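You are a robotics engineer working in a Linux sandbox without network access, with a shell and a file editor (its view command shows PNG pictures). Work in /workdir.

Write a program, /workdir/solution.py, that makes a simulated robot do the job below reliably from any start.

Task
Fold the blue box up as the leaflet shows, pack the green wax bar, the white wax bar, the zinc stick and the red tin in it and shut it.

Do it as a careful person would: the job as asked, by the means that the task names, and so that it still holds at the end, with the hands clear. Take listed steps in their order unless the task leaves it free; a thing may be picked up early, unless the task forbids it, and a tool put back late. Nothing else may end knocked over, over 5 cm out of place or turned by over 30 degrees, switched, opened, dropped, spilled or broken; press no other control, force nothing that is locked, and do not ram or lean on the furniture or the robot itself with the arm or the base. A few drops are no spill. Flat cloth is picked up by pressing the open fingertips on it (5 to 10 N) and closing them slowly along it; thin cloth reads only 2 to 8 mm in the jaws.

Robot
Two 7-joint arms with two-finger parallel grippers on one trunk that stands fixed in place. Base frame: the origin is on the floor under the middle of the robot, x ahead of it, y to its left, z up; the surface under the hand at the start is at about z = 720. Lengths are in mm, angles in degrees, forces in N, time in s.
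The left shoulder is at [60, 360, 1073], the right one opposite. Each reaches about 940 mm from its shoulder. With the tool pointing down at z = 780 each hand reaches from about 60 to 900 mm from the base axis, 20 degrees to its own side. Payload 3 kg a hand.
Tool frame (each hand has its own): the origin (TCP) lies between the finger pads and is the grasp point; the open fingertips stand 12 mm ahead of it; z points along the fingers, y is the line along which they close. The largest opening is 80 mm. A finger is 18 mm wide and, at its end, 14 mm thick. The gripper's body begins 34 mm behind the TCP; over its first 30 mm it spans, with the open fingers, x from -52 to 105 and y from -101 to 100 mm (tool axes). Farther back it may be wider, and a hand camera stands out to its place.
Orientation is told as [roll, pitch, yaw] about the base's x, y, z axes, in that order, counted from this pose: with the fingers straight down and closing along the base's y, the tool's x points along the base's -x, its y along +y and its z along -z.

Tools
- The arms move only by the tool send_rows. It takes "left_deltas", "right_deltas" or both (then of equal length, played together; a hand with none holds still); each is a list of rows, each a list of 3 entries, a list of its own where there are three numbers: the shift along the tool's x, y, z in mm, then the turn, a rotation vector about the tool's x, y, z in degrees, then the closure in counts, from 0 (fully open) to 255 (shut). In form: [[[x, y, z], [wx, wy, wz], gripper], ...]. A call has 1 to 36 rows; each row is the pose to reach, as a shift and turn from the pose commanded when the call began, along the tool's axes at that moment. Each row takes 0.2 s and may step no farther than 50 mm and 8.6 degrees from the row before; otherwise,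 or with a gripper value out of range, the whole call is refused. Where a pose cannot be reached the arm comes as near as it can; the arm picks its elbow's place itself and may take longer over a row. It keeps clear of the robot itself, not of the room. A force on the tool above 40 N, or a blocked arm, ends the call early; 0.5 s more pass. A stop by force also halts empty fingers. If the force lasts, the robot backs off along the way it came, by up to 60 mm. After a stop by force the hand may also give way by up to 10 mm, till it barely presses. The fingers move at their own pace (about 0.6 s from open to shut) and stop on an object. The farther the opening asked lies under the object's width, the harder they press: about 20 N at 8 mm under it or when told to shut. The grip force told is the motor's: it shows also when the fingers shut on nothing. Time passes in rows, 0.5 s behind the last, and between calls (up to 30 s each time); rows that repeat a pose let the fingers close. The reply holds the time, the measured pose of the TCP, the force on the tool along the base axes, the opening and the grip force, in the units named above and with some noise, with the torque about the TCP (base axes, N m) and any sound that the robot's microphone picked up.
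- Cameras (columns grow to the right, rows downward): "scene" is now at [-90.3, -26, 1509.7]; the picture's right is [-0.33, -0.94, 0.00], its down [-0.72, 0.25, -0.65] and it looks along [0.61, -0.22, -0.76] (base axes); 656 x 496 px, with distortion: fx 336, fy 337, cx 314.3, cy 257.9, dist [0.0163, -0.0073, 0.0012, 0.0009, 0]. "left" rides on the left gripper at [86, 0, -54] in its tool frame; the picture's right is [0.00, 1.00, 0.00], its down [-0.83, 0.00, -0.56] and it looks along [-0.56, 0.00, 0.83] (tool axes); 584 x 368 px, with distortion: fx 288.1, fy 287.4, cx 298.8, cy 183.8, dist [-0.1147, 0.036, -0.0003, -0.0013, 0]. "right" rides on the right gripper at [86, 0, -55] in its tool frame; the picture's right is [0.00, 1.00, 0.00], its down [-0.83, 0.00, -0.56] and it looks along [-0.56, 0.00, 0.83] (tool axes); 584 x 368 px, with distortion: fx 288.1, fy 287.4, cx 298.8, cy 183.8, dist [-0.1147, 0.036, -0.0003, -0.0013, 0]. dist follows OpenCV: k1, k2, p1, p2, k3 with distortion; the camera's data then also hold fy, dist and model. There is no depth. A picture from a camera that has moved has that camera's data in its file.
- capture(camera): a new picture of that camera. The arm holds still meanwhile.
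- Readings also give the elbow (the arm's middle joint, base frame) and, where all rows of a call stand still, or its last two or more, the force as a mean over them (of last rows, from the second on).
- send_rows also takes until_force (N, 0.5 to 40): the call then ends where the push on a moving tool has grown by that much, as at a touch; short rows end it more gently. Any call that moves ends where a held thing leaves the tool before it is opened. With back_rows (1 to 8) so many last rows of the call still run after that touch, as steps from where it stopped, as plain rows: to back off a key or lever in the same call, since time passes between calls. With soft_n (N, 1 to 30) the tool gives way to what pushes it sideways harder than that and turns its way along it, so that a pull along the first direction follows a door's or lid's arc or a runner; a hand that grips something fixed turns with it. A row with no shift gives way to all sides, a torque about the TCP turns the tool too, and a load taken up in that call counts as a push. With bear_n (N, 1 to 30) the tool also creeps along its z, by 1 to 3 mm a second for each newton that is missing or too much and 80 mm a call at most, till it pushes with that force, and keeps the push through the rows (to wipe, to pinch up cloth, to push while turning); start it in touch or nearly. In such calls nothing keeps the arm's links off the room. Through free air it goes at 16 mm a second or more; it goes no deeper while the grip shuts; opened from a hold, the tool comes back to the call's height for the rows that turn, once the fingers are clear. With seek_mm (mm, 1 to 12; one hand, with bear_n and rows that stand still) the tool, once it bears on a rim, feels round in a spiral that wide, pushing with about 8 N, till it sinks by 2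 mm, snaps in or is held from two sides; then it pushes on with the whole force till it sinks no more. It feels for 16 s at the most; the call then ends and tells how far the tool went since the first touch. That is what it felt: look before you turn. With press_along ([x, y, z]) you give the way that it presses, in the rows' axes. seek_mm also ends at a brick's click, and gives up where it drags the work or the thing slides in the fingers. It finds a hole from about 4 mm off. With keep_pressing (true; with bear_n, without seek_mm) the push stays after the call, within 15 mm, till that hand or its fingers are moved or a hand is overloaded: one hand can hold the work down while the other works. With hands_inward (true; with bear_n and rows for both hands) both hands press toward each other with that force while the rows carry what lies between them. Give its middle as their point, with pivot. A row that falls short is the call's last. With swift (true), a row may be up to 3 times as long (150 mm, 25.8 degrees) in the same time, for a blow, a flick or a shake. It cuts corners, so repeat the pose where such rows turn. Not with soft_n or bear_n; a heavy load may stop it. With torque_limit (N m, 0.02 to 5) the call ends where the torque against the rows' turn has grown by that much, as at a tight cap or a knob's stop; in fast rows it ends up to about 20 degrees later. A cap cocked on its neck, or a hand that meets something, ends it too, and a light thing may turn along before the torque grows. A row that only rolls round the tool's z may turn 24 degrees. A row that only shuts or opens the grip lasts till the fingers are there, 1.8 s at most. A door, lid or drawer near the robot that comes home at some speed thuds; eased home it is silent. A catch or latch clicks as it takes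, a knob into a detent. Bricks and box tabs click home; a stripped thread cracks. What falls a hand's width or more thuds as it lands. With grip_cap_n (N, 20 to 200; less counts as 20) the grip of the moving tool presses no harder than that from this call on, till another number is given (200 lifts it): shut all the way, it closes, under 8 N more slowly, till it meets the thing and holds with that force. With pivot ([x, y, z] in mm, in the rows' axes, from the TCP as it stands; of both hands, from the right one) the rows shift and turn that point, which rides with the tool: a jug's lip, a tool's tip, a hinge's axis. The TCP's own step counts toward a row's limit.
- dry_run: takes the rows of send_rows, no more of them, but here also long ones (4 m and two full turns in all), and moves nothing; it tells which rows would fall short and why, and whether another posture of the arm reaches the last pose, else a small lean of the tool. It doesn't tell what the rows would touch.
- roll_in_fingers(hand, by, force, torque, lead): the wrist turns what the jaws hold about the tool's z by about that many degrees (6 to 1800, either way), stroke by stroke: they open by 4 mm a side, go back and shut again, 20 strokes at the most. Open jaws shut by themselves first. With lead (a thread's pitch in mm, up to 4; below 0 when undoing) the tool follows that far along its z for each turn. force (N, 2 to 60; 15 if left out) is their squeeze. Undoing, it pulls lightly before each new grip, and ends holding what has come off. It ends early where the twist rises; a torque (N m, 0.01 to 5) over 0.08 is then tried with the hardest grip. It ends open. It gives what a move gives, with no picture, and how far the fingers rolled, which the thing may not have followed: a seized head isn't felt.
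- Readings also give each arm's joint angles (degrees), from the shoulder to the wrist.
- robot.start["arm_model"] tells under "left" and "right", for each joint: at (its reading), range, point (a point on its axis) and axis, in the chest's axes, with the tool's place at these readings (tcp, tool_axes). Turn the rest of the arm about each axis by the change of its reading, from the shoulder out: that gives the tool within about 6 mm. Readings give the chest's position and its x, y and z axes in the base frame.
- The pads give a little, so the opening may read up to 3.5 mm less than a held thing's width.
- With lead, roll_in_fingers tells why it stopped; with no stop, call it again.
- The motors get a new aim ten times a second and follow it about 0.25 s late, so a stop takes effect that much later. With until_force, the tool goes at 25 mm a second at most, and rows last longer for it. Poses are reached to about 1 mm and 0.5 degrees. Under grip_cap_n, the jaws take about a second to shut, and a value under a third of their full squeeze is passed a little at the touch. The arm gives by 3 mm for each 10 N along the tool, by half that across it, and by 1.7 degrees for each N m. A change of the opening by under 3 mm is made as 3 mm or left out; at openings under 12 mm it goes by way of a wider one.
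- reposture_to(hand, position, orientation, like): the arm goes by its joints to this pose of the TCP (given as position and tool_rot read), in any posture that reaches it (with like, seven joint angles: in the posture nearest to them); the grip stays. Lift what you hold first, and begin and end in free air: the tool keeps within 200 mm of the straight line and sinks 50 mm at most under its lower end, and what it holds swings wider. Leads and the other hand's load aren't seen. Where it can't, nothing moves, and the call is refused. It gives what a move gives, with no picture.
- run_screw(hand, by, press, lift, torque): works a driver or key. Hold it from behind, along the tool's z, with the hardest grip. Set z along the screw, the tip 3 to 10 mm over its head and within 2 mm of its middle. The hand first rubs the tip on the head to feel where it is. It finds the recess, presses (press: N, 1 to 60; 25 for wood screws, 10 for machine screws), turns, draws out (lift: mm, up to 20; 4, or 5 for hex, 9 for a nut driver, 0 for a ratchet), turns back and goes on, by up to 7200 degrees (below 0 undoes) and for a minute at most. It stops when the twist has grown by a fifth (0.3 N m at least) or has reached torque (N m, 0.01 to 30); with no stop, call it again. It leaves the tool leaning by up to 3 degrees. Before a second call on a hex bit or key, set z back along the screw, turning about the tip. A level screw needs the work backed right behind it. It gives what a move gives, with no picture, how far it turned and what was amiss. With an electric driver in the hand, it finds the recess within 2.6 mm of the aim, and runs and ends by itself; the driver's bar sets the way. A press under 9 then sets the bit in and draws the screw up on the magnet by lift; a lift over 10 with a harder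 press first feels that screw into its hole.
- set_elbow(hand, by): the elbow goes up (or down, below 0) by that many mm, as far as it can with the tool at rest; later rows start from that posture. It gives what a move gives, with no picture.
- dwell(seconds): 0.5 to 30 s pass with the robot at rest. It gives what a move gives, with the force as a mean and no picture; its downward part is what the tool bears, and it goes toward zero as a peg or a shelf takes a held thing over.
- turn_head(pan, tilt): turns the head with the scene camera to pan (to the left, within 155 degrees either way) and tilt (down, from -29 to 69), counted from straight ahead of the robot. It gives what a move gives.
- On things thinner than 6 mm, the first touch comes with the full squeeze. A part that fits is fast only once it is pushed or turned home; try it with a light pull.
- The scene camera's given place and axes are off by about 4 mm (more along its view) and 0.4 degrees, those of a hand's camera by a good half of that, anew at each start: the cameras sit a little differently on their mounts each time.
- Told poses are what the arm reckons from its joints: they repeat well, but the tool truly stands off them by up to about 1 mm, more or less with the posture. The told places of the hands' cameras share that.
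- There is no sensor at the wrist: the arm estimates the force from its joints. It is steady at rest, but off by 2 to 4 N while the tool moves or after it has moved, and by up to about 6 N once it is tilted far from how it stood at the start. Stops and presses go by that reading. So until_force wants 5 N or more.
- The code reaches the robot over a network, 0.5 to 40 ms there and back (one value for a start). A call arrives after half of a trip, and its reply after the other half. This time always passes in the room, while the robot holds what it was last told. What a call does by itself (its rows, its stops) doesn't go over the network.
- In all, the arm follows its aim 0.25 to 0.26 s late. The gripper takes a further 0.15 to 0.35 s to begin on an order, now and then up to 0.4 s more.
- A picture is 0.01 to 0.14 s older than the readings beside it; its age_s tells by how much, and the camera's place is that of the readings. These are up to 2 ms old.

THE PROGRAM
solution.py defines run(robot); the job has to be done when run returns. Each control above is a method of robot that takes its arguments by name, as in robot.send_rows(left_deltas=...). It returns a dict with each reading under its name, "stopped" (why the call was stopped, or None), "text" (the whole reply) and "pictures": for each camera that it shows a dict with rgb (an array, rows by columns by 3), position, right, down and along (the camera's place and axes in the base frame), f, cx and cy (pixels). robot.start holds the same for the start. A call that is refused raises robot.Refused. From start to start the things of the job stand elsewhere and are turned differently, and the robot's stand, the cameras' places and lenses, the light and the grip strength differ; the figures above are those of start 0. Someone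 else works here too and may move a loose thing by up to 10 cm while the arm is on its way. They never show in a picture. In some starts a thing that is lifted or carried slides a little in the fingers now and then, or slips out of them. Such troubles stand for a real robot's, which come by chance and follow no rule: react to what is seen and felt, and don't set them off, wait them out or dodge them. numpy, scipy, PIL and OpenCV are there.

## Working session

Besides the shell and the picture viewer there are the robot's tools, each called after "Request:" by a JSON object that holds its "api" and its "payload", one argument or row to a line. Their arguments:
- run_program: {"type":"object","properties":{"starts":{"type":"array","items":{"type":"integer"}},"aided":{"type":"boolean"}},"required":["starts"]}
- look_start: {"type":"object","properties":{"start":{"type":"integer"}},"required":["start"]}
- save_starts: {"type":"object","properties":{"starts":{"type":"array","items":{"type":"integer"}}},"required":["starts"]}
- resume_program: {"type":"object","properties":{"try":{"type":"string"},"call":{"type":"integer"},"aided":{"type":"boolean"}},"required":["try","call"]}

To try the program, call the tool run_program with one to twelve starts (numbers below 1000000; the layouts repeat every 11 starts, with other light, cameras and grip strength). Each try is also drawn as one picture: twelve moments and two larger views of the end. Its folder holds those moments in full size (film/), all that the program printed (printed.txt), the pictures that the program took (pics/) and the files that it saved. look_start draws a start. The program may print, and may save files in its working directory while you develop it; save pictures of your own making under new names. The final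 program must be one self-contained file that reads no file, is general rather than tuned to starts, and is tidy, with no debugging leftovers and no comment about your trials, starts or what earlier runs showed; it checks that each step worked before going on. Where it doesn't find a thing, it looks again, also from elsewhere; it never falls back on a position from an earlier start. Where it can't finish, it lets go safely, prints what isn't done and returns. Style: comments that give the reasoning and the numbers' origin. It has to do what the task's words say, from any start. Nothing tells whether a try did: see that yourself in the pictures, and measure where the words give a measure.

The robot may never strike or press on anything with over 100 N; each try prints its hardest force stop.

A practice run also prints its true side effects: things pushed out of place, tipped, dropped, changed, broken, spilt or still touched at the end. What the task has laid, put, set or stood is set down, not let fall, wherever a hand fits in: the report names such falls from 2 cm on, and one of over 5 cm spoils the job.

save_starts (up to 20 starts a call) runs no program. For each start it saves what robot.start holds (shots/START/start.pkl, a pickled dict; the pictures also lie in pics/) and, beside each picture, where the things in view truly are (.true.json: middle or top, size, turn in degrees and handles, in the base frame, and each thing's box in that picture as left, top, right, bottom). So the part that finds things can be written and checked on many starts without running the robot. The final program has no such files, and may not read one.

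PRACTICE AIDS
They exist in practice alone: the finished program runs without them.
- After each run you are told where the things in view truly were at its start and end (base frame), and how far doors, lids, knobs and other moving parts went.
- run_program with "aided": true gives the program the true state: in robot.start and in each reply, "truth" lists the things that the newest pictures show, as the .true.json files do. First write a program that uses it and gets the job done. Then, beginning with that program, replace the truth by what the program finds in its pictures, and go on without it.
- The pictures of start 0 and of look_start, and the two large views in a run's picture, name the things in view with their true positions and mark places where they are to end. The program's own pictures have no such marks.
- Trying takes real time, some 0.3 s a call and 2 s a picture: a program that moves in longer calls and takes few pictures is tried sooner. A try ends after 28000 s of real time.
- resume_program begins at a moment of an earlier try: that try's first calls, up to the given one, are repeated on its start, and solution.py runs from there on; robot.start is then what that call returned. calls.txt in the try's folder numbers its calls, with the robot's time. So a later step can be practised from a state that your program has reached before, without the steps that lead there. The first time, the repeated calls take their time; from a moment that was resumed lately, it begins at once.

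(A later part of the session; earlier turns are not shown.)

```bash
cd /workdir && wc -l src/*.py && cat src/6_job.py
```

```text
   79 src/1_head.py
  155 src/2_arm.py
  328 src/3_vision.py
  175 src/4_plan.py
  312 src/5_fold.py
  554 src/6_job.py
 1603 total
# ---------------------------------------------------------------- the job

EYE = 340.0  # from this height the hand camera sees the whole blank, at about 1 mm a pixel


class Job:
    def __init__(self, robot):
        self.robot, self.link = robot, Link(robot)
        self.left, self.right = self.link.left, self.link.right
        self.box, self.table, self.stations, self.picture = Box(), None, None, None
        self.bias = np.zeros(3)  # the right hand camera's offset on its mount, in the tool frame
        self.things = [Thing("green wax bar", (75, 48, 24), "green"),
                       Thing("white wax bar", (75, 48, 24), "white"),
                       Thing("zinc stick", (70, 27, 26), "yellow"),
                       Thing("red tin", (48, 48, 22), "red")]
        self.packed = []

    def until(self, aim, done, act, tries=4):
        """Act until a look shows that the aim is reached."""
        while not done():
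            if not tries:
                raise GiveUp(f"could not get {aim}")
            tries -= 1
            log("==", aim, "t%.0f" % self.link.reply["time"])  # DEV
            try:
                act()
            except Mishap as mishap:
                print(f"Getting {aim}: {mishap}")
                log("MISHAP", str(mishap)[:70], "|", where(mishap))  # DEV
                self.let_go()

    def let_go(self):
        """Unload, open and lift whichever hand is down."""
        for hand in (self.right, self.left):
            for _ in range(3):
                p, R = hand.pose()
                jaw = hand.read("gripper_width")
                if p[2] > TABLE + 165:
                    break
                with suppress(Mishap):
                    hand.move(p + 2 * Z, R, step=4)
                    hand.set_jaw(min(80, jaw + 12) if jaw > 1.5 else 0, grip_cap_n=200)
                    hand.rise(170)
        if self.left.p[1] < 300:
            self.left_aside()

    def left_aside(self):
        """The left hand waits higher than the leaflet stands, out of the camera's view."""
        if norm(self.left.p[:2] - [410, 330]) > 5:
            self.left.fly(np.array([410, 330, 0.0]), upright(-X), height=320)

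    def left_away(self):
        """The left hand leaves the whole table to the right one."""
        if self.left.p[1] < 700:
            self.left_aside()
            self.left.fly(np.array([200, 720, 0.0]), upright(rot(Z, 40) @ -X), height=320)

    # ------------------------------------------------------------ looking

    def overview(self, turn=0):
        """The head camera's picture with both arms out of its way."""
        self.left_away()
        aside = rot(Z, turn - 72)
        self.right.fly([*SHOULDER["right"], 0] + aside @ [440, 0, 0],
                       upright(aside @ rot(Z, 32) @ -X), height=290)
        reply = self.robot.capture(camera="scene")
        keep(reply, "scene", "scene", self)  # DEV
        return reply["pictures"]["scene"]

    def photograph(self, point, camera_side):
        """The right hand's picture from straight over that point, the fingers tipped aside."""
        R = leaning(camera_side, -22)
        p = [*point[:2], TABLE + EYE] + 22 * camera_side - R @ CAMERA
        ray = p[:2] - SHOULDER["right"]
        p[:2] = SHOULDER["right"] + ray * np.clip(norm(ray), 370, 700) / norm(ray)  # within reach
        self.right.fly(p, R, 80)
        reply = self.robot.capture(camera="right")
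        keep(reply, "right", "hand", self)  # DEV
        self.picture = Picture(reply["pictures"]["right"], R @ self.bias)
        for k in (-1, 1):  # the pale fingers could pass for the white bar
            self.picture.paint_over(p + [[x, k * y, z] for x in (-11, 11) for y, z in (
                (38, 6), (57, 6), (74, -34), (38, -34))] @ R.T)
        return self.picture

    def easier(self, point, camera_side):
        """That side or its opposite, whichever twists the right wrist less."""
        return min(camera_side, -camera_side,
                   key=lambda side: abs(self.right.twist(point, upright(side))))

    def look(self, *bent):
        """Measure the box from above. If it is not where it was, search for it."""
        box = self.box
        y = 170 if "lid flap" in bent else 50  # from afar, a half raised flap would look flat
        for attempt in range(4):
            known, middle = dict(box.state), box.at(0, y)
            picture = self.photograph(middle, self.easier(middle, box.axes[:, 0]))
            found = box.fit(picture, bent)
            report(self, picture)  # DEV
            if found and norm(box.at(0, y) - middle) < 30:
                return
            if not found:
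                box.state = known
                box.search(Picture(self.overview()) if attempt == 2 else picture, 45)
        raise GiveUp("the box does not look as it should")

    def look_for(self, thing, trail=()):
        """Measure a thing from straight above: where it was, along its trail, or anywhere."""
        table = (self.table.edge > 0) & (self.table.room > 10)
        for place in (thing.place, *trail, None):
            if place is None:
                if not any(thing.spot(Picture(self.overview(turn)), table) for turn in (0, -35)):
                    break
                place = thing.place
            for _ in range(2):
                side = rot(Z, bearing(place[:2] - SHOULDER["right"])) @ -Y
                picture = self.photograph(place, side)
                if not thing.spot(picture, table & (norm(GRID - place) < 150)):
                    break
                thing.measure(picture)
                report_thing(thing)  # DEV
                if norm(thing.place - place) < 35:
                    return
                place = thing.place
        raise GiveUp(f"the {thing.name} is nowhere to be seen")

    def survey(self):
        """Find everything with the head camera, and learn how the hand camera sits."""
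        box = self.box
        for turn in (0, -35, 25):
            data = self.overview(turn)
            scene = Picture(data)
            hidden = hidden_by_arms(scene, self.link)
            box.search(scene, 180)
            box.refine(scene, ["x", "y", "yaw"], (2, 2, 1, 1))
            table = Table(scene, hidden, box)
            for thing in self.things:
                thing.spot(scene, (table.edge > 0) & (table.room > 0))
            missing = [thing.name for thing in self.things if thing.place is None]
            missing += ["blue box"] * int(box.agreement(scene) < 0.55)
            if not missing:
                break
        else:
            raise GiveUp("not found: " + ", ".join(missing))
        from_head = box.at(0, 50)
        self.until("the hand camera checked", self.calibrate, self.look)
        error = box.at(0, 50) - from_head
        self.table = Table(Picture(data, error), hidden, box) if norm(error) < 20 else table
        self.table.set_apart(self.things)
        self.stations = self.table.choose_stations()
        log("station", np.unique(list(self.stations.values()), axis=0).tolist(), "bias", self.bias, "head error", error)  # DEV

    def calibrate(self):
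        """Seen with the hand turned half round, the blank shifts by twice the camera's offset.

        Its known size tells the camera's height.
        """
        box, seen = self.box, []
        middle = box.at(0, 50)
        side = -self.easier(middle, box.axes[:, 0])
        twist = self.right.twist(middle, upright(side))
        side = rot(Z, np.clip(twist, -140, 140) - twist) @ side
        for camera_side in (side, -side):
            picture = self.photograph(middle, camera_side)
            box.refine(picture, ["x", "y", "z", "yaw"], (6, 5, 4, 3, 2, 1, 1, 1))
            seen.append(box.at(0, 50))
            agreement, box.state["z"] = box.agreement(picture), 0.0
            if agreement < 0.7:
                return False
        true = np.array([*np.mean(seen, axis=0)[:2], TABLE])
        if norm(true - seen[1]) > 18:
            return False
        self.bias = self.right.R.T @ (true - seen[1])
        box.state["x"] += true[0] - seen[1][0]
        box.state["y"] += true[1] - seen[1][1]
        return True

    # ------------------------------------------------------------ moving things

    def carry(self, thing, goal, camera_side=None, by_ends=False):
        """Take a thing that was just measured, and set its foot down at the goal.

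        It travels just high enough to pass the box's walls.
        """
        hand, width = self.right, thing.size[0 if by_ends else 1]
        x, y, _ = self.box.axes.T @ (thing.place - self.box.at(0, 0))
        boxed = abs(x) < HALF_X and abs(y) < HALF_Y and self.box["front wall"] > 45
        start = thing.place + CARD * Z * (abs(x) < 130 and -155 < y < 266)
        ray = start[:2] - SHOULDER["right"]
        jaw = min(80, width + (8 if boxed else 22))
        rims = np.vstack([other.place + other.rim(other.yaw)
                          for other in self.things if other is not thing])
        # Taken by its ends, the stick is set so close to the back wall that the hand has to
        # lean away from the lid.
        lean = -15 if by_ends else 0
        last = -45 if camera_side is None else hand.twist(goal, upright(camera_side))

        def cost(R):
            fingers = [start + k * (jaw / 2 + 8) * R[:, 1] for k in (-1, 1)]
            clear = min(norm(rims - finger).min() for finger in fingers)
            twist = hand.twist(start, R)
            across_reach = abs(R[:2, 1] @ ray) / norm(ray) * short_of(760, norm(ray))
            return (abs(twist - last) + 50 * short_of(clear, 16) + 50 * short_of(145, abs(twist))
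                    + 20 * across_reach)

        yaws = range(0, 360, 15) if thing.round else thing.yaw + 90 * by_ends + np.array([0, 180])
        R = min((upright(rot(Z, yaw) @ X) for yaw in yaws), key=cost)
        first = hand.twist(start, R)
        if camera_side is None:
            last = np.clip(first, -100, 100)
            # Beyond its upright reach the hand leans toward its shoulder.
            lean = 25 * ramp(norm(ray), 750, 810) * -np.sign(R[:2, 0] @ ray)
        R = leaning(R[:, 0], lean)
        grip = 16 * Z - 7 * R[:, 2]  # the fingertips stay 11 mm over the thing's foot
        hand.fly(start + grip, R, jaw, height=170)
        hand.move(start + grip + 30 * Z)
        if hand.lower_to(start + grip) > 4:
            raise Mishap(f"the fingers met something beside the {thing.name}")
        hand.move(None, None, width - 10, hold=6, grip_cap_n=20)
        held = hand.read("gripper_width")
        log("grip", held, hand.read("gripper_force"))  # DEV
        if abs(held + 1.5 - width) > 4:
            raise Mishap(f"the jaws did not get the {thing.name}")

        way = self.table.choose_way(thing.place, np.array([*goal[:2], TABLE]))
        x, y, _ = ((way - self.box.at(0, 0)) @ self.box.axes).T
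        past_lid = self.box["back wall"] > 10 and ((abs(x) < 210) & (y > 60)).any()
        height = 165 if past_lid else 49 if self.box["left side"] + self.box["right side"] > 20 else 36
        swing = last + bearing(goal[:2] - SHOULDER["right"]) - first - bearing(ray)
        turns = [rot(Z, k * swing) for k in np.linspace(0, 1, len(way))]
        poses = [(p + turn @ grip + height * Z, turn @ R) for p, turn in zip(way, turns)]
        try:
            hand.move(*poses[0], step=12, holding=True)
            hand.path(poses[1:], step=25, turn=6, hold=1, holding=True)
            if hand.read("gripper_width") < held - 4:
                raise Mishap(f"the {thing.name} slipped out of the fingers")
            # A touch well above the goal means that something lies under it.
            short = hand.lower_to(goal + turns[-1] @ grip)
            log("set", thing.name, "short %.1f" % short, hand.read("gripper_width"))  # DEV
            if short > 12:
                hand.path(poses[::-1], step=25, turn=6, holding=True)
                raise Mishap(f"there is no room for the {thing.name} where it should go")
        except Mishap:
            if hand.read("gripper_width") > held - 4:
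                hand.lower_to(np.array([*hand.p[:2], TABLE + grip[2]]))
            raise
        finally:
            thing.place = np.array([*hand.pose()[0][:2], TABLE])
            thing.trail = way[::-4]
        thing.yaw += swing
        hand.move(None, None, held + 6, hold=3)
        hand.move(hand.p + 30 * Z, step=10)
        hand.rise(170)

    def clear_way(self, station):
        """Plan the box's route to a station, and set loose things aside that are in the way."""
        route = self.table.choose_route(self.box_pose(), station)
        loose = [thing for thing in self.things if thing not in self.packed]
        for thing in loose:
            def parking():
                others = [other for other in loose if other is not thing]
                return self.table.choose_parking(thing, others, route, self.stations)

            def parked():
                self.left_away()
                self.look_for(thing, thing.trail)
                return parking() is None

            if parking() is not None:
                self.until(f"the {thing.name} out of the way", parked,
                           lambda: self.carry(thing, parking()))
        return route

    def box_pose(self):
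        return np.array([self.box["x"], self.box["y"], self.box["yaw"]])

    def tow(self, station):
        """Slide the box toward a station, by a side wall or, while it is flat, by its slots."""
        hand, box = self.right, self.box
        route = self.clear_way(station)
        walls = [x * HALF_X for side, x in SIDES.items() if box[f"{side} side"] > 70]
        flat, middle, ey = not walls, box.at(0, 0), box.axes[:, 1]
        spot = box.at(0, -62, CARD) if flat else box.at(walls[0], 0, 44)  # above what is packed
        swings = route[:, 2] - box["yaw"]
        swings += flat * np.clip(swings, -3, 3)  # the fingers' play in the slots
        frames = [(np.array([x, y, TABLE]), rot(Z, swing)) for (x, y, _), swing in zip(route, swings)]

        def stretch(side):
            """How far the wrist can follow the route, and how easily."""
            twists = np.abs([hand.twist(origin + turn @ (spot - middle), upright(turn @ side))
                             for origin, turn in frames])
            return np.cumprod(twists < 135).sum(), -twists.max()

        side = max(ey, -ey, key=stretch)
        frames = frames[:stretch(side)[0]]
        if flat:
            hand.hold_down(spot, side, 22 * side @ ey, 76, 13, height=170)
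        else:
            hand.fly(spot, upright(side), 30, height=170)
            hand.move(spot + 25 * Z)
            hand.lower_to(spot)
            hand.move(None, None, 0, hold=5, grip_cap_n=20)
        way = [(origin + turn @ (hand.p - middle), turn @ hand.R) for origin, turn in frames]
        try:
            hand.path(way, step=12, turn=4, hold=1)
        finally:
            reached = np.argmin([norm(p - hand.pose()[0]) for p, _ in way])
            box.state.update(zip(("x", "y", "yaw"), route[reached]))
        note(hand, "towed")  # DEV
        hand.set_jaw(max(hand.jaw, 30))
        hand.rise(130)

    def ready_for(self, name):
        """Whether the box lies nearly as well for the work on that panel as at its station."""
        pose, station = self.box_pose(), self.stations[name]
        return (norm((pose - station)[:2]) < 20 and abs(wrap(pose[2] - station[2])) < 7
                and self.table.lack(pose, name) < self.table.lack(station, name) + 12)

    def settle(self, name):
        """Make sure, from the newest look, that the box is ready and nothing lies near it."""
        def tow_and_look():
            try:
                self.tow(self.stations[name])
            except Mishap:
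                self.let_go()
            self.look()

        x, y, _ = np.moveaxis((GRID - self.box.at(0, 0)) @ self.box.axes, -1, 0)
        near = (abs(x) < 200) & (abs(y - 60) < 280) & (self.table.room > 25) & (self.table.edge > 0)
        picture = self.picture
        for thing in self.things:
            seen = Thing(thing.name, thing.size, thing.colour)
            if (thing not in self.packed and seen.spot(picture, near, 0.27)
                    and norm(seen.place - thing.place) > 25):
                self.left_away()
                self.look_for(thing, [seen.place])
                self.clear_way(self.stations[name])
        self.until("the box to where both arms reach it", lambda: self.ready_for(name),
                   tow_and_look, tries=7)

    # ------------------------------------------------------------ the leaflet's steps

    def next_panels(self, names, enough):
        """Settle the box for the first of those panels that is due; tell which can be done there."""
        due = [name for name in WORK if name in names and self.box[name] < enough]
        self.settle(due[0])
        return [name for name in due if self.ready_for(name)]

    def fold(self, aim, names, along, final, enough, hold):
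        """Bend those panels to the final angle, until they rest at no less than enough.

        The right hand works that far along their creases; the left one pins the blank at hold.
        """
        box, started = self.box, set()  # from above, a started panel looks much like a flat one

        def camera_side(name):
            if PANELS[name].out[0]:
                return box.axes[:, 1]  # away from the left hand
            return self.easier(box.at(*PANELS[name].hinge), box.axes[:, 0])

        def done():
            self.left_aside()
            self.look(*names, *EARS * names[0].endswith("side"))
            return min(box[name] for name in names) >= enough

        def act():
            due = self.next_panels(names, enough)
            for name in [name for name in due if box[name] < 65 and name not in started]:
                for _ in range(2):
                    held = start_fold(self.right, box, name, along, camera_side(name))
                    started.add(name)
                    self.look(*names)
                    if held:
                        break
            self.left_aside()
            waiting = box.at(0, 200), upright(camera_side(names[0])), 0, 130
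            self.right.fly(*waiting)
            lean = 15 if hold < -50 else 5
            self.left.hold_down(box.at(0, hold, CARD), -box.axes[:, 1], lean, 80, 27)
            for name in due:
                push_over(self.right, box, name, along, camera_side(name), final)
                started.discard(name)
            self.right.fly(*waiting)

        self.until(aim, done, act, tries=7)

    def raise_sides(self):
        self.clear_way(self.stations["left side"])
        self.fold("the sides upright", ["left side", "right side"], 45 * Y, 152, 85, -100)

    def fold_ears(self, end):
        box, names = self.box, [f"{side} {end} ear" for side in SIDES]

        def done():
            self.left_aside()
            self.look(*names)
            return min(box[name] for name in names) >= 78

        def act():
            due = self.next_panels(names, 78)
            self.left_aside()
            if end == "front":
                self.right.hold_down(box.at(0, 135, CARD), box.axes[:, 1], 15, 80, 22)
            else:
                self.hold_front_wall()
            for name in due:
                fold_ear(self.left if end == "front" else self.right, box, name.split()[0], end)

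        self.until(f"the {end} ears folded in", done, act, tries=5)

    def hold_front_wall(self, lean=36):
        """The left hand pins the tray by its doubled front wall, leaning out of the other's way.

        The fingertips hold on the wall's outer edge, but would slide off its inner one.
        """
        box, ey = self.box, self.box.axes[:, 1]
        self.right.fly(box.at(0, 170), upright(box.axes[:, 0]), height=200)
        top = box.at(0, -HALF_Y - WALL * cos(box["front wall"]), WALL + CARD)
        self.left.hold_down(top + 1.5 * ey, -ey, lean, 80)
        note(self.left, "wall top")  # DEV

    def lock_front_wall(self):
        box, pressed = self.box, False

        def standing():
            return box["front wall"] > 80 and box["inner wall"] > 80

        def done():
            self.left_aside()
            self.look("front wall")
            return standing() and pressed

        def act():
            nonlocal pressed
            pressed = False
            self.settle("front wall")
            self.left_aside()
            if standing():  # a push on the wall's top clicks the tabs home
                self.hold_front_wall(lean=0)
                pressed = True
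            elif box["inner wall"] < 15:
                # The wall top is too narrow to stay flat, so the bend centres on its middle.
                self.right.fly(box.at(0, 200), upright(box.axes[:, 1]), height=130)
                start_fold(self.left, box, "inner wall", 0 * X, box.axes[:, 0], 5)
            else:
                roll_front_wall(self.left, self.right, box)

        self.until("the front wall rolled over and locked", done, act, tries=8)

    def fold_lid(self):
        """Wings and flap are creased against the table, before the back wall lifts them off it."""
        box = self.box
        self.fold("the wings folded", ["left lid wing", "right lid wing"], 55 * Y, 158, 89, 0)
        self.fold("the flap folded", ["lid flap"], 0 * X, 102, 50, 0)

        def done():
            self.left_aside()
            self.look("back wall")
            return box["back wall"] > 27

        def act():
            self.settle("back wall")
            self.left_aside()
            self.hold_front_wall()
            raise_back_wall(self.right, box)

        self.until("the back wall raised", done, act)

    def pack(self):
        """The bars lie along the sides, the stick along the back, the tin between the bars."""
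        box = self.box
        green, white, stick, tin = self.things
        self.left_away()

        def put(thing, x, y, camera_side, by_ends=False):
            def done():
                self.look()
                self.look_for(thing, thing.trail)
                askew = wrap(2 * (thing.yaw - box["yaw"] - 90 * (not by_ends))) / 2
                return norm(thing.place - box.at(x, y)) < 6 and (thing.round or abs(askew) < 7)

            def act():
                self.carry(thing, box.at(x, y, CARD), box.axes @ camera_side, by_ends)

            self.until(f"the {thing.name} packed", done, act, tries=5)
            self.packed.append(thing)

        def parted():
            self.look()
            for bar in (green, white):
                self.look_for(bar)
            return (white.place - green.place) @ box.axes[:, 0] > 103

        def part_bars():
            hand, gap = self.right, (green.place + white.place) / 2 + 27 * Z
            hand.fly(gap, upright(box.axes[:, 1]), 0, height=170)
            hand.move(gap + 25 * Z)
            if hand.lower_to(gap) > 4:
                raise Mishap("the fingers did not get between the wax bars")
            hand.path([(None, None, jaw) for jaw in (8, 14, 20, 26, 33)], hold=2)
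            hand.set_jaw(20)
            hand.rise(170)

        # The fingers need room beside the bars, so these are pushed apart afterwards.
        put(green, -42, -11, Y)
        put(white, 42, -11, Y)
        self.until("the wax bars pushed apart", parted, part_bars)
        lane = ((green.place + white.place) / 2 - box.at(0, 0)) @ box.axes[:, 0]
        put(stick, 0, 46, Y, by_ends=True)
        put(tin, lane, -11, X)

    def shut(self):
        box = self.box

        def done():
            self.left_aside()
            self.look("back wall")
            return box["back wall"] + box["lid"] > 173

        def act():
            self.settle("back wall")
            self.left_aside()
            shut_lid(self.right, self.left, box)

        self.until("the lid shut", done, act)

    def steps(self):
        return [("find the box and the things", self.survey),
                ("raise the sides", self.raise_sides),
                ("fold the front ears in", lambda: self.fold_ears("front")),
                ("roll the front wall over", self.lock_front_wall),
                ("fold the back ears in", lambda: self.fold_ears("back")),
                ("fold the wings, the flap and the back wall", self.fold_lid),
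                ("pack the four things", self.pack),
                ("shut the lid", self.shut)]


def run(robot):
    robot = spy(robot)  # DEV
    job = Job(robot)
    steps = job.steps()
    steps = resume(job, steps)  # DEV
    try:
        while steps:
            checkpoint(job, steps)  # DEV
            steps[0][1]()
            steps.pop(0)
        print("The box is folded, packed and shut.")
    except (GiveUp, Mishap, robot.Refused) as trouble:
        print(f"Stopped: {trouble}. Not done: " + "; ".join(name for name, _ in steps) + ".")
        log(traceback.format_exc())  # DEV
    try:
        job.let_go()
    except (Mishap, robot.Refused) as trouble:
        print(f"The hands could not be moved clear: {trouble}")
```

```bash
cd /workdir && cat src/3_vision.py
```

```text
# ---------------------------------------------------------------- pictures

class Picture:
    """A camera picture with its colours scaled so that the grey table reads 1, 1, 1."""

    def __init__(self, data, bias=0.0):
        self.data = data
        self.eye = np.array(data["position"], float) + bias
        self.axes = np.array([data["right"], data["down"], data["along"]], float)
        rgb = np.asarray(data["rgb"], np.float32) + 4
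        grey = (rgb.min(2) > 0.72 * rgb.max(2)) & (rgb.mean(2) > 85) & (rgb.mean(2) < 225)
        self.rgb = rgb / (np.median(rgb[grey], axis=0) if grey.any() else 150)
        red, green, blue = self.shares()
        # The card's blue share tops its red share by 0.3; teal cloth has as much green as blue.
        self.blue = ramp(blue - red, 0.05, 0.21) * ramp(blue - green, 0.02, 0.05)

    def shares(self):
        return np.moveaxis(self.rgb / self.rgb.sum(2, keepdims=True), 2, 0)

    def project(self, points):
        d = (points - self.eye) @ self.axes.T
        x, y = np.moveaxis(np.clip(d[..., :2] / np.maximum(d[..., 2:], 1), -2, 2), -1, 0)
        k1, k2, p1, p2, k3 = self.data["dist"]
        r2 = x * x + y * y
        k = 1 + r2 * (k1 + r2 * (k2 + r2 * k3))
        u = x * k + 2 * p1 * x * y + p2 * (r2 + 2 * x * x)
        v = y * k + p1 * (r2 + 2 * y * y) + 2 * p2 * x * y
        return np.stack([self.data["f"] * u + self.data["cx"],
                         self.data["fy"] * v + self.data["cy"]], axis=-1)

    def paint_over(self, points):
        """Black out what those points enclose."""
        cv2.fillConvexPoly(self.rgb, cv2.convexHull(np.int32(self.project(points))), (0.1,) * 3)

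    def sample(self, image, points):
        """The image's values where those points show, and 0 outside the picture."""
        u, v = np.moveaxis(self.project(points), -1, 0)
        return map_coordinates(image.astype(np.float32, copy=False), [v, u], order=1)


def ramp(value, low, high):
    return np.clip((value - low) / (high - low), 0, 1)


# Maps of the table top cover all that lies in front of the robot.
CELL, CORNER = 3.0, np.array([150.0, -1150.0])
GRID = np.stack(np.meshgrid(np.arange(CORNER[0], 1650, CELL), np.arange(CORNER[1], 750, CELL),
                            [TABLE], indexing="ij"), axis=-1)[:, :, 0]


def stamp(polygons, shape, corner):
    """A map that is 1 inside those convex polygons."""
    image = np.zeros(shape, np.float32)
    for polygon in polygons:
        cells = (polygon[:, :2] - corner)[:, ::-1] / CELL
        cv2.fillConvexPoly(image, np.round(16 * cells).astype(np.int32), 1, shift=4)
    return image


def best_match(evidence, template_at, yaws, region=1):
    """The score, x, y and yaw at which a turned template suits a map best."""
    found = []
    for yaw in yaws:
        score = cv2.filter2D(evidence, -1, template_at(yaw), borderType=cv2.BORDER_CONSTANT)
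        score *= region
        cell = np.unravel_index(score.argmax(), score.shape)
        found.append((score[cell], *GRID[cell][:2], float(yaw)))
    return max(found)


# ---------------------------------------------------------------- the box

CARD = 3.0  # the creases lie at half of this thickness
HALF_X, HALF_Y, WALL, LID = 91.5, 69.0, 39.0, 128.0


class Panel:
    """A panel of the flat blank: its outline runs along its crease and out from it."""

    def __init__(self, parent, hinge, out, outline, along=X):
        self.parent, self.hinge, self.out = parent, np.array([*hinge, CARD / 2]), out
        self.width = max(w for _, w in outline)
        self.outline = np.array([self.hinge + s * along + w * out for s, w in outline])


def even(*half):
    return [*half, *((-s, w) for s, w in reversed(half))]


# The blank as measured in pictures of it lying flat.
SIDES = {"left": -1, "right": 1}
PANELS = {
    "floor": Panel(None, (0, -HALF_Y), Y, even((HALF_X, 0), (HALF_X, 2 * HALF_Y))),
    "front wall": Panel("floor", (0, -HALF_Y), -Y, even((92.5, 0), (92.5, WALL))),
    "wall top": Panel("front wall", (0, -108), -Y, even((89, 0), (89, 7))),
    "inner wall": Panel("wall top", (0, -115), -Y, even((89, 0), (86.5, 37))),
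    "back wall": Panel("floor", (0, HALF_Y), Y, even((92.5, 0), (92.5, WALL))),
    "lid": Panel("back wall", (0, 108), Y, even((87, 0), (87, LID))),
    "lid flap": Panel("lid", (0, 236), Y, even((82, 0), (70, 30))),
}
for _side, _x in SIDES.items():
    PANELS[f"{_side} side"] = Panel("floor", (_x * HALF_X, 0), _x * X,
                                    even((66.5, 0), (66.5, WALL)), Y)
    PANELS[f"{_side} tab"] = Panel("inner wall", (_x * 50, -152), -Y, even((18, 0), (18, 3)))
    PANELS[f"{_side} lid wing"] = Panel("lid", (_x * 87, 108), _x * X, [
        (5, 0), (9, 10), (18, 19), (41, 31), (110, 31), (121, 0)], Y)
    for _end, _y, _w in (("front", -1, 50), ("back", 1, 46)):
        PANELS[f"{_side} {_end} ear"] = Panel(f"{_side} side", (_x * HALF_X, _y * 66.5), _y * Y, [
            (3.5, 0), (3.5, _w), (25, _w), (37.5, _w - 15), (37.5, 0)], _x * X)

# Creases that bend together, with the shapes they pass through from flat to finished.
SHAPES = {
    "front wall": (("front wall", "wall top", "inner wall"),
                   [(0, 0, 0), (0, 1, 8), (0, 3, 19), (12, 8, 28), (28, 18, 38), (42, 35, 45),
                    (54, 52, 55), (68, 62, 62), (89, 85, 96)]),
    "back wall": (("back wall", "lid"),
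                  [*((k, 0) for k in range(0, 54, 3)), *((54, k) for k in range(0, 57, 3)),
                   *((k, k + 3) for k in range(54, 90, 2))]),
}
EARS = [name for name in PANELS if name.endswith("ear")]


class Box:
    """What is known of the box: x, y, z, yaw and the angle of each crease."""

    def __init__(self):
        self.state = dict.fromkeys(["x", "y", "z", "yaw", *PANELS], 0.0)

    def __getitem__(self, name):
        return self.state[name]

    @property
    def axes(self):
        return rot(Z, self["yaw"])

    def at(self, x, y, z=0.0):
        """A point of the box frame in the base frame."""
        return [self["x"], self["y"], TABLE + self["z"]] + self.axes @ [x, y, z]

    def sheets(self):
        """Each panel's outline and normal in the base frame."""
        frames = {None: (self.axes, self.at(0, 0))}
        for name, panel in PANELS.items():
            R, origin = frames[panel.parent]
            bend = rot([panel.out[1], -panel.out[0], 0], self[name])
            R, origin = frames[name] = R @ bend, origin + R @ (panel.hinge - bend @ panel.hinge)
            yield origin + panel.outline @ R.T, R[:, 2]

    def render(self, picture):
        """Where the picture should be blue: on the card's faces, but not on its cut edges."""
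        fine, (rows, columns), layers = 3, picture.blue.shape, []
        for name, (outline, normal) in zip(PANELS, self.sheets()):
            half = normal * CARD / 2 * np.sign(normal @ (picture.eye - outline[0]))
            pixels = picture.project(np.vstack([outline + half, outline - half]))
            pixels = np.round(16 * ((pixels + 0.5) * fine - 0.5)).astype(np.int32)
            level = round((outline[:, 2].mean() - TABLE - self["z"]) / 18)
            rim = 255 if name in ("front wall", "wall top", "back wall", "lid") else 0  # creases
            layers += [(level, rim, cv2.convexHull(pixels)), (level, 255, pixels[:len(outline)])]
        image = np.zeros((rows * fine, columns * fine), np.uint8)
        for _, shade, pixels in sorted(layers, key=lambda layer: layer[:2]):
            cv2.fillConvexPoly(image, pixels, shade, shift=4)
        return cv2.resize(image, (columns, rows), interpolation=cv2.INTER_AREA) / np.float32(255)

    def render_with(self, picture, name, value):
        kept, self.state[name] = self[name], value
        image = self.render(picture)
        self.state[name] = kept
        return image

    def search(self, picture, spread):
        """Find the box anywhere in the picture, turned by up to that much from its last yaw."""
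        plan = [outline - self.at(0, 0) for outline, _ in self.sheets()]

        def template(turn):
            return stamp([p @ rot(Z, turn).T for p in plan], (191, 191), -95 * CELL)

        evidence = picture.sample(1.6 * picture.blue - 0.6, GRID + CARD * Z)
        _, x, y, turn = best_match(evidence, template, np.arange(-spread, spread + 1, 5))
        self.state.update(x=x, y=y, yaw=self["yaw"] + turn)

    def scan(self, picture, name):
        """Try a crease in every shape it can rest in; tell which pixels that can change."""
        angles = np.arange(-6.0, 112, 2)
        if name in EARS:  # they are straight until their side is bent far in, which splays them
            angles = np.arange(-44.0, 112, 2) if self[PANELS[name].parent] > 70 else np.zeros(1)
        names, shapes = SHAPES.get(name, ([name], angles[:, None]))
        images = []
        for shape in shapes:
            self.state.update(zip(names, shape))
            images.append(self.render(picture))
        best = np.argmin([np.square(image - picture.blue).sum() for image in images])
        self.state.update(zip(names, shapes[best]))
        return cv2.dilate(np.ptp(images, axis=0), np.ones((15, 15))) > 0.5

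    def refine(self, picture, names, blurs, trusted=True):
        """Gauss-Newton on the blurred edges; those that a hand hides show no edge to pull at."""
        for blur in blurs:
            def soft(image):
                return cv2.GaussianBlur(image, (0, 0), blur)

            seen, drawn = soft(picture.blue), soft(self.render(picture))
            near = (seen > 0.04) & (seen < 0.96) & trusted
            miss = (seen - drawn)[near]
            weight = np.clip(1 - (miss / 0.8) ** 2, 0, 1)
            slope = np.array([
                soft(self.render_with(picture, name, self[name] + 0.7)
                     - self.render_with(picture, name, self[name] - 0.7))[near] / 1.4
                for name in names]) * weight
            damping = 0.02 * np.eye(len(names))
            for name, change in zip(names, np.linalg.solve(slope @ slope.T + damping,
                                                           slope @ (miss * weight))):
                self.state[name] += np.clip(change, -3 * blur, 3 * blur)

    def fit(self, picture, bent):
        """Fit pose and angles, and tell whether that came off; bent creases may be anywhere."""
        unsure = np.any([self.scan(picture, name) for name in bent], axis=0)
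        self.refine(picture, ["x", "y", "yaw"], (8, 8, 6, 4, 3, 2, 2), ~unsure)
        for name in bent:
            self.scan(picture, name)
        # Panels that stand inside the outline show too little to be followed all the time.
        loose = [name for name in PANELS if name in bent or abs(self[name]) > 10
                 and not name.endswith(("ear", "top", "inner wall"))]
        self.refine(picture, ["x", "y", "yaw", *loose], (2, 1.5, 1, 1))
        return self.agreement(picture) > 0.62  # the shut lid's print hides a quarter

    def agreement(self, picture):
        """The share of the expected edges that show within 2 pixels."""
        def edges(image, size):
            return cv2.morphologyEx(np.uint8(image > 0.5), cv2.MORPH_GRADIENT, np.ones((size, size)))

        drawn = edges(self.render(picture), 2)
        return (drawn & edges(picture.blue, 5)).sum() / max(drawn.sum(), 200)


# ---------------------------------------------------------------- the four things

class Thing:
    """A thing to pack: its size, its colour, and where it was seen last."""

    def __init__(self, name, size, colour):
        self.name, self.size, self.colour = name, np.array(size, float), colour
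        self.round = size[0] == size[1]
        self.radius = size[0] / 2 if self.round else norm(self.size[:2]) / 2
        self.place, self.yaw = None, 0.0
        self.trail = ()  # where it was carried last, in case it fell on the way

    def rim(self, yaw, grow=0.0):
        """Points around the top, counted from its middle and pushed out by that much."""
        angles = np.arange(0, 360, 4)
        rays = np.stack([cos(angles), sin(angles), 0 * angles], axis=1)
        if not self.round:
            rays /= abs(rays).max(axis=1, keepdims=True)
        return rays * (self.size / 2 + grow) @ rot(Z, yaw).T

    def own_colour(self, picture):
        red, green, blue = picture.shares()
        if self.colour == "green":
            return ramp(green - np.maximum(red, blue), 0.015, 0.05)
        if self.colour == "yellow":  # the wooden floor is redder
            return ramp(green - blue, 0.07, 0.15) * ramp(abs(red - green - 0.07), 0.1, 0.06)
        if self.colour == "red":  # the wooden floor is yellower
            return ramp(red - green, 0.1, 0.22) * ramp(green - blue, 0.1, 0.07)
        # White is what is lighter than the table within 100 mm of it.
        light = picture.rgb.min(2)
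        window = 2 * min(int(100 * picture.data["f"] / (picture.eye[2] - TABLE)), 100) + 1
        grey = np.float32((light > 0.8 * picture.rgb.max(2)) & (abs(light - 1.05) < 0.35))
        wide = (2 * window,) * 2  # where colour hides the table, the grey farther out stands in
        ground = np.where(grey, light, cv2.blur(light * grey, wide) / cv2.blur(grey + 1e-3, wide))
        ground = cv2.medianBlur(np.uint8(np.clip(100 * ground, 85, 255)), window)
        return ramp(100 * light / ground, 1.08, 1.25) * ramp(green - blue, 0.05, 0.03)

    def spot(self, picture, region, least=0.17):
        """Look for it in that region of the table; tell whether it is there."""
        def template(yaw):
            # Twice the weight on the surround keeps a corner of something larger from scoring.
            top, gap, outer = (stamp([self.rim(yaw, grow)], (51, 51), -25 * CELL)
                               for grow in (0, 9, 18))
            return top / top.sum() - 2 * (outer - gap) / (outer - gap).sum()

        level = GRID + 0.6 * self.size[2] * Z
        # Each top has print near its middle, which a bright patch of table has not.
        light = picture.sample(cv2.blur(picture.rgb.mean(2), (2, 2)), level)
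        contrast = cv2.morphologyEx(light, cv2.MORPH_GRADIENT, np.ones((9, 9)))
        score, x, y, yaw = best_match(picture.sample(self.own_colour(picture), level), template,
                                      [0] if self.round else range(0, 180, 15),
                                      region & (contrast > 0.15))
        self.contrast = contrast[tuple(np.int32(((x, y) - CORNER) / CELL))]  # DEV
        self.score = score  # DEV
        # Print covers up to two thirds of a top.
        if score > least:
            self.place, self.yaw = np.array([x, y, TABLE]), yaw
        return score > least

    def measure(self, picture):
        """Fit the outline of the top's coloured part in a picture from close above.

        A carton has a wavy navy band along one edge, which hardly shows against the
        box. It is a little greener, and that helps to tell which edge it lies along.
        """
        red, green, blue = picture.shares()
        top = ramp(red - blue, 0.03, 0.2) if self.round else self.own_colour(picture)
        navy = picture.blue * ramp(green - 0.6 * red - 0.4 * blue, 0, 0.025)
        band = np.linspace([-0.45, -0.4, 0], [0.45, -0.4, 0], 60) * self.size

        def mean(image, points, pose):
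            middle = np.array([*pose[:2], TABLE + self.size[2]])
            return picture.sample(image, middle + points @ rot(Z, pose[2]).T).mean(axis=-1)

        def fitted(pose):
            for spread in (8, 3):
                grows = spread * np.array([-1, -0.6, -0.2, 0.2, 0.6, 1])
                rims = np.array([self.rim(0, grow) for grow in grows])
                if not self.round:
                    wave = self.size[1] * (0.04 * cos(500 * rims[..., 0] / self.size[0]) - 0.27)
                    rims[..., 1] = np.maximum(rims[..., 1], wave - grows[:, None])
                found = minimize(lambda pose: np.sign(grows) @ mean(top, rims, pose), pose,
                                 method="Nelder-Mead", options={
                                     "initial_simplex": pose + spread / 2 * np.eye(4, 3),
                                     "xatol": 0.1, "fatol": 1})
                pose = found.x
            return found.fun - 0.5 * mean(navy, band, pose), *pose

        fits = sorted(fitted(np.array([*self.place[:2], self.yaw + turn])) for turn in (0, 180))
        self.margin = fits[1][0] - fits[0][0]  # DEV
        _, x, y, self.yaw = fits[0]
        self.place = np.array([x, y, TABLE])
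```

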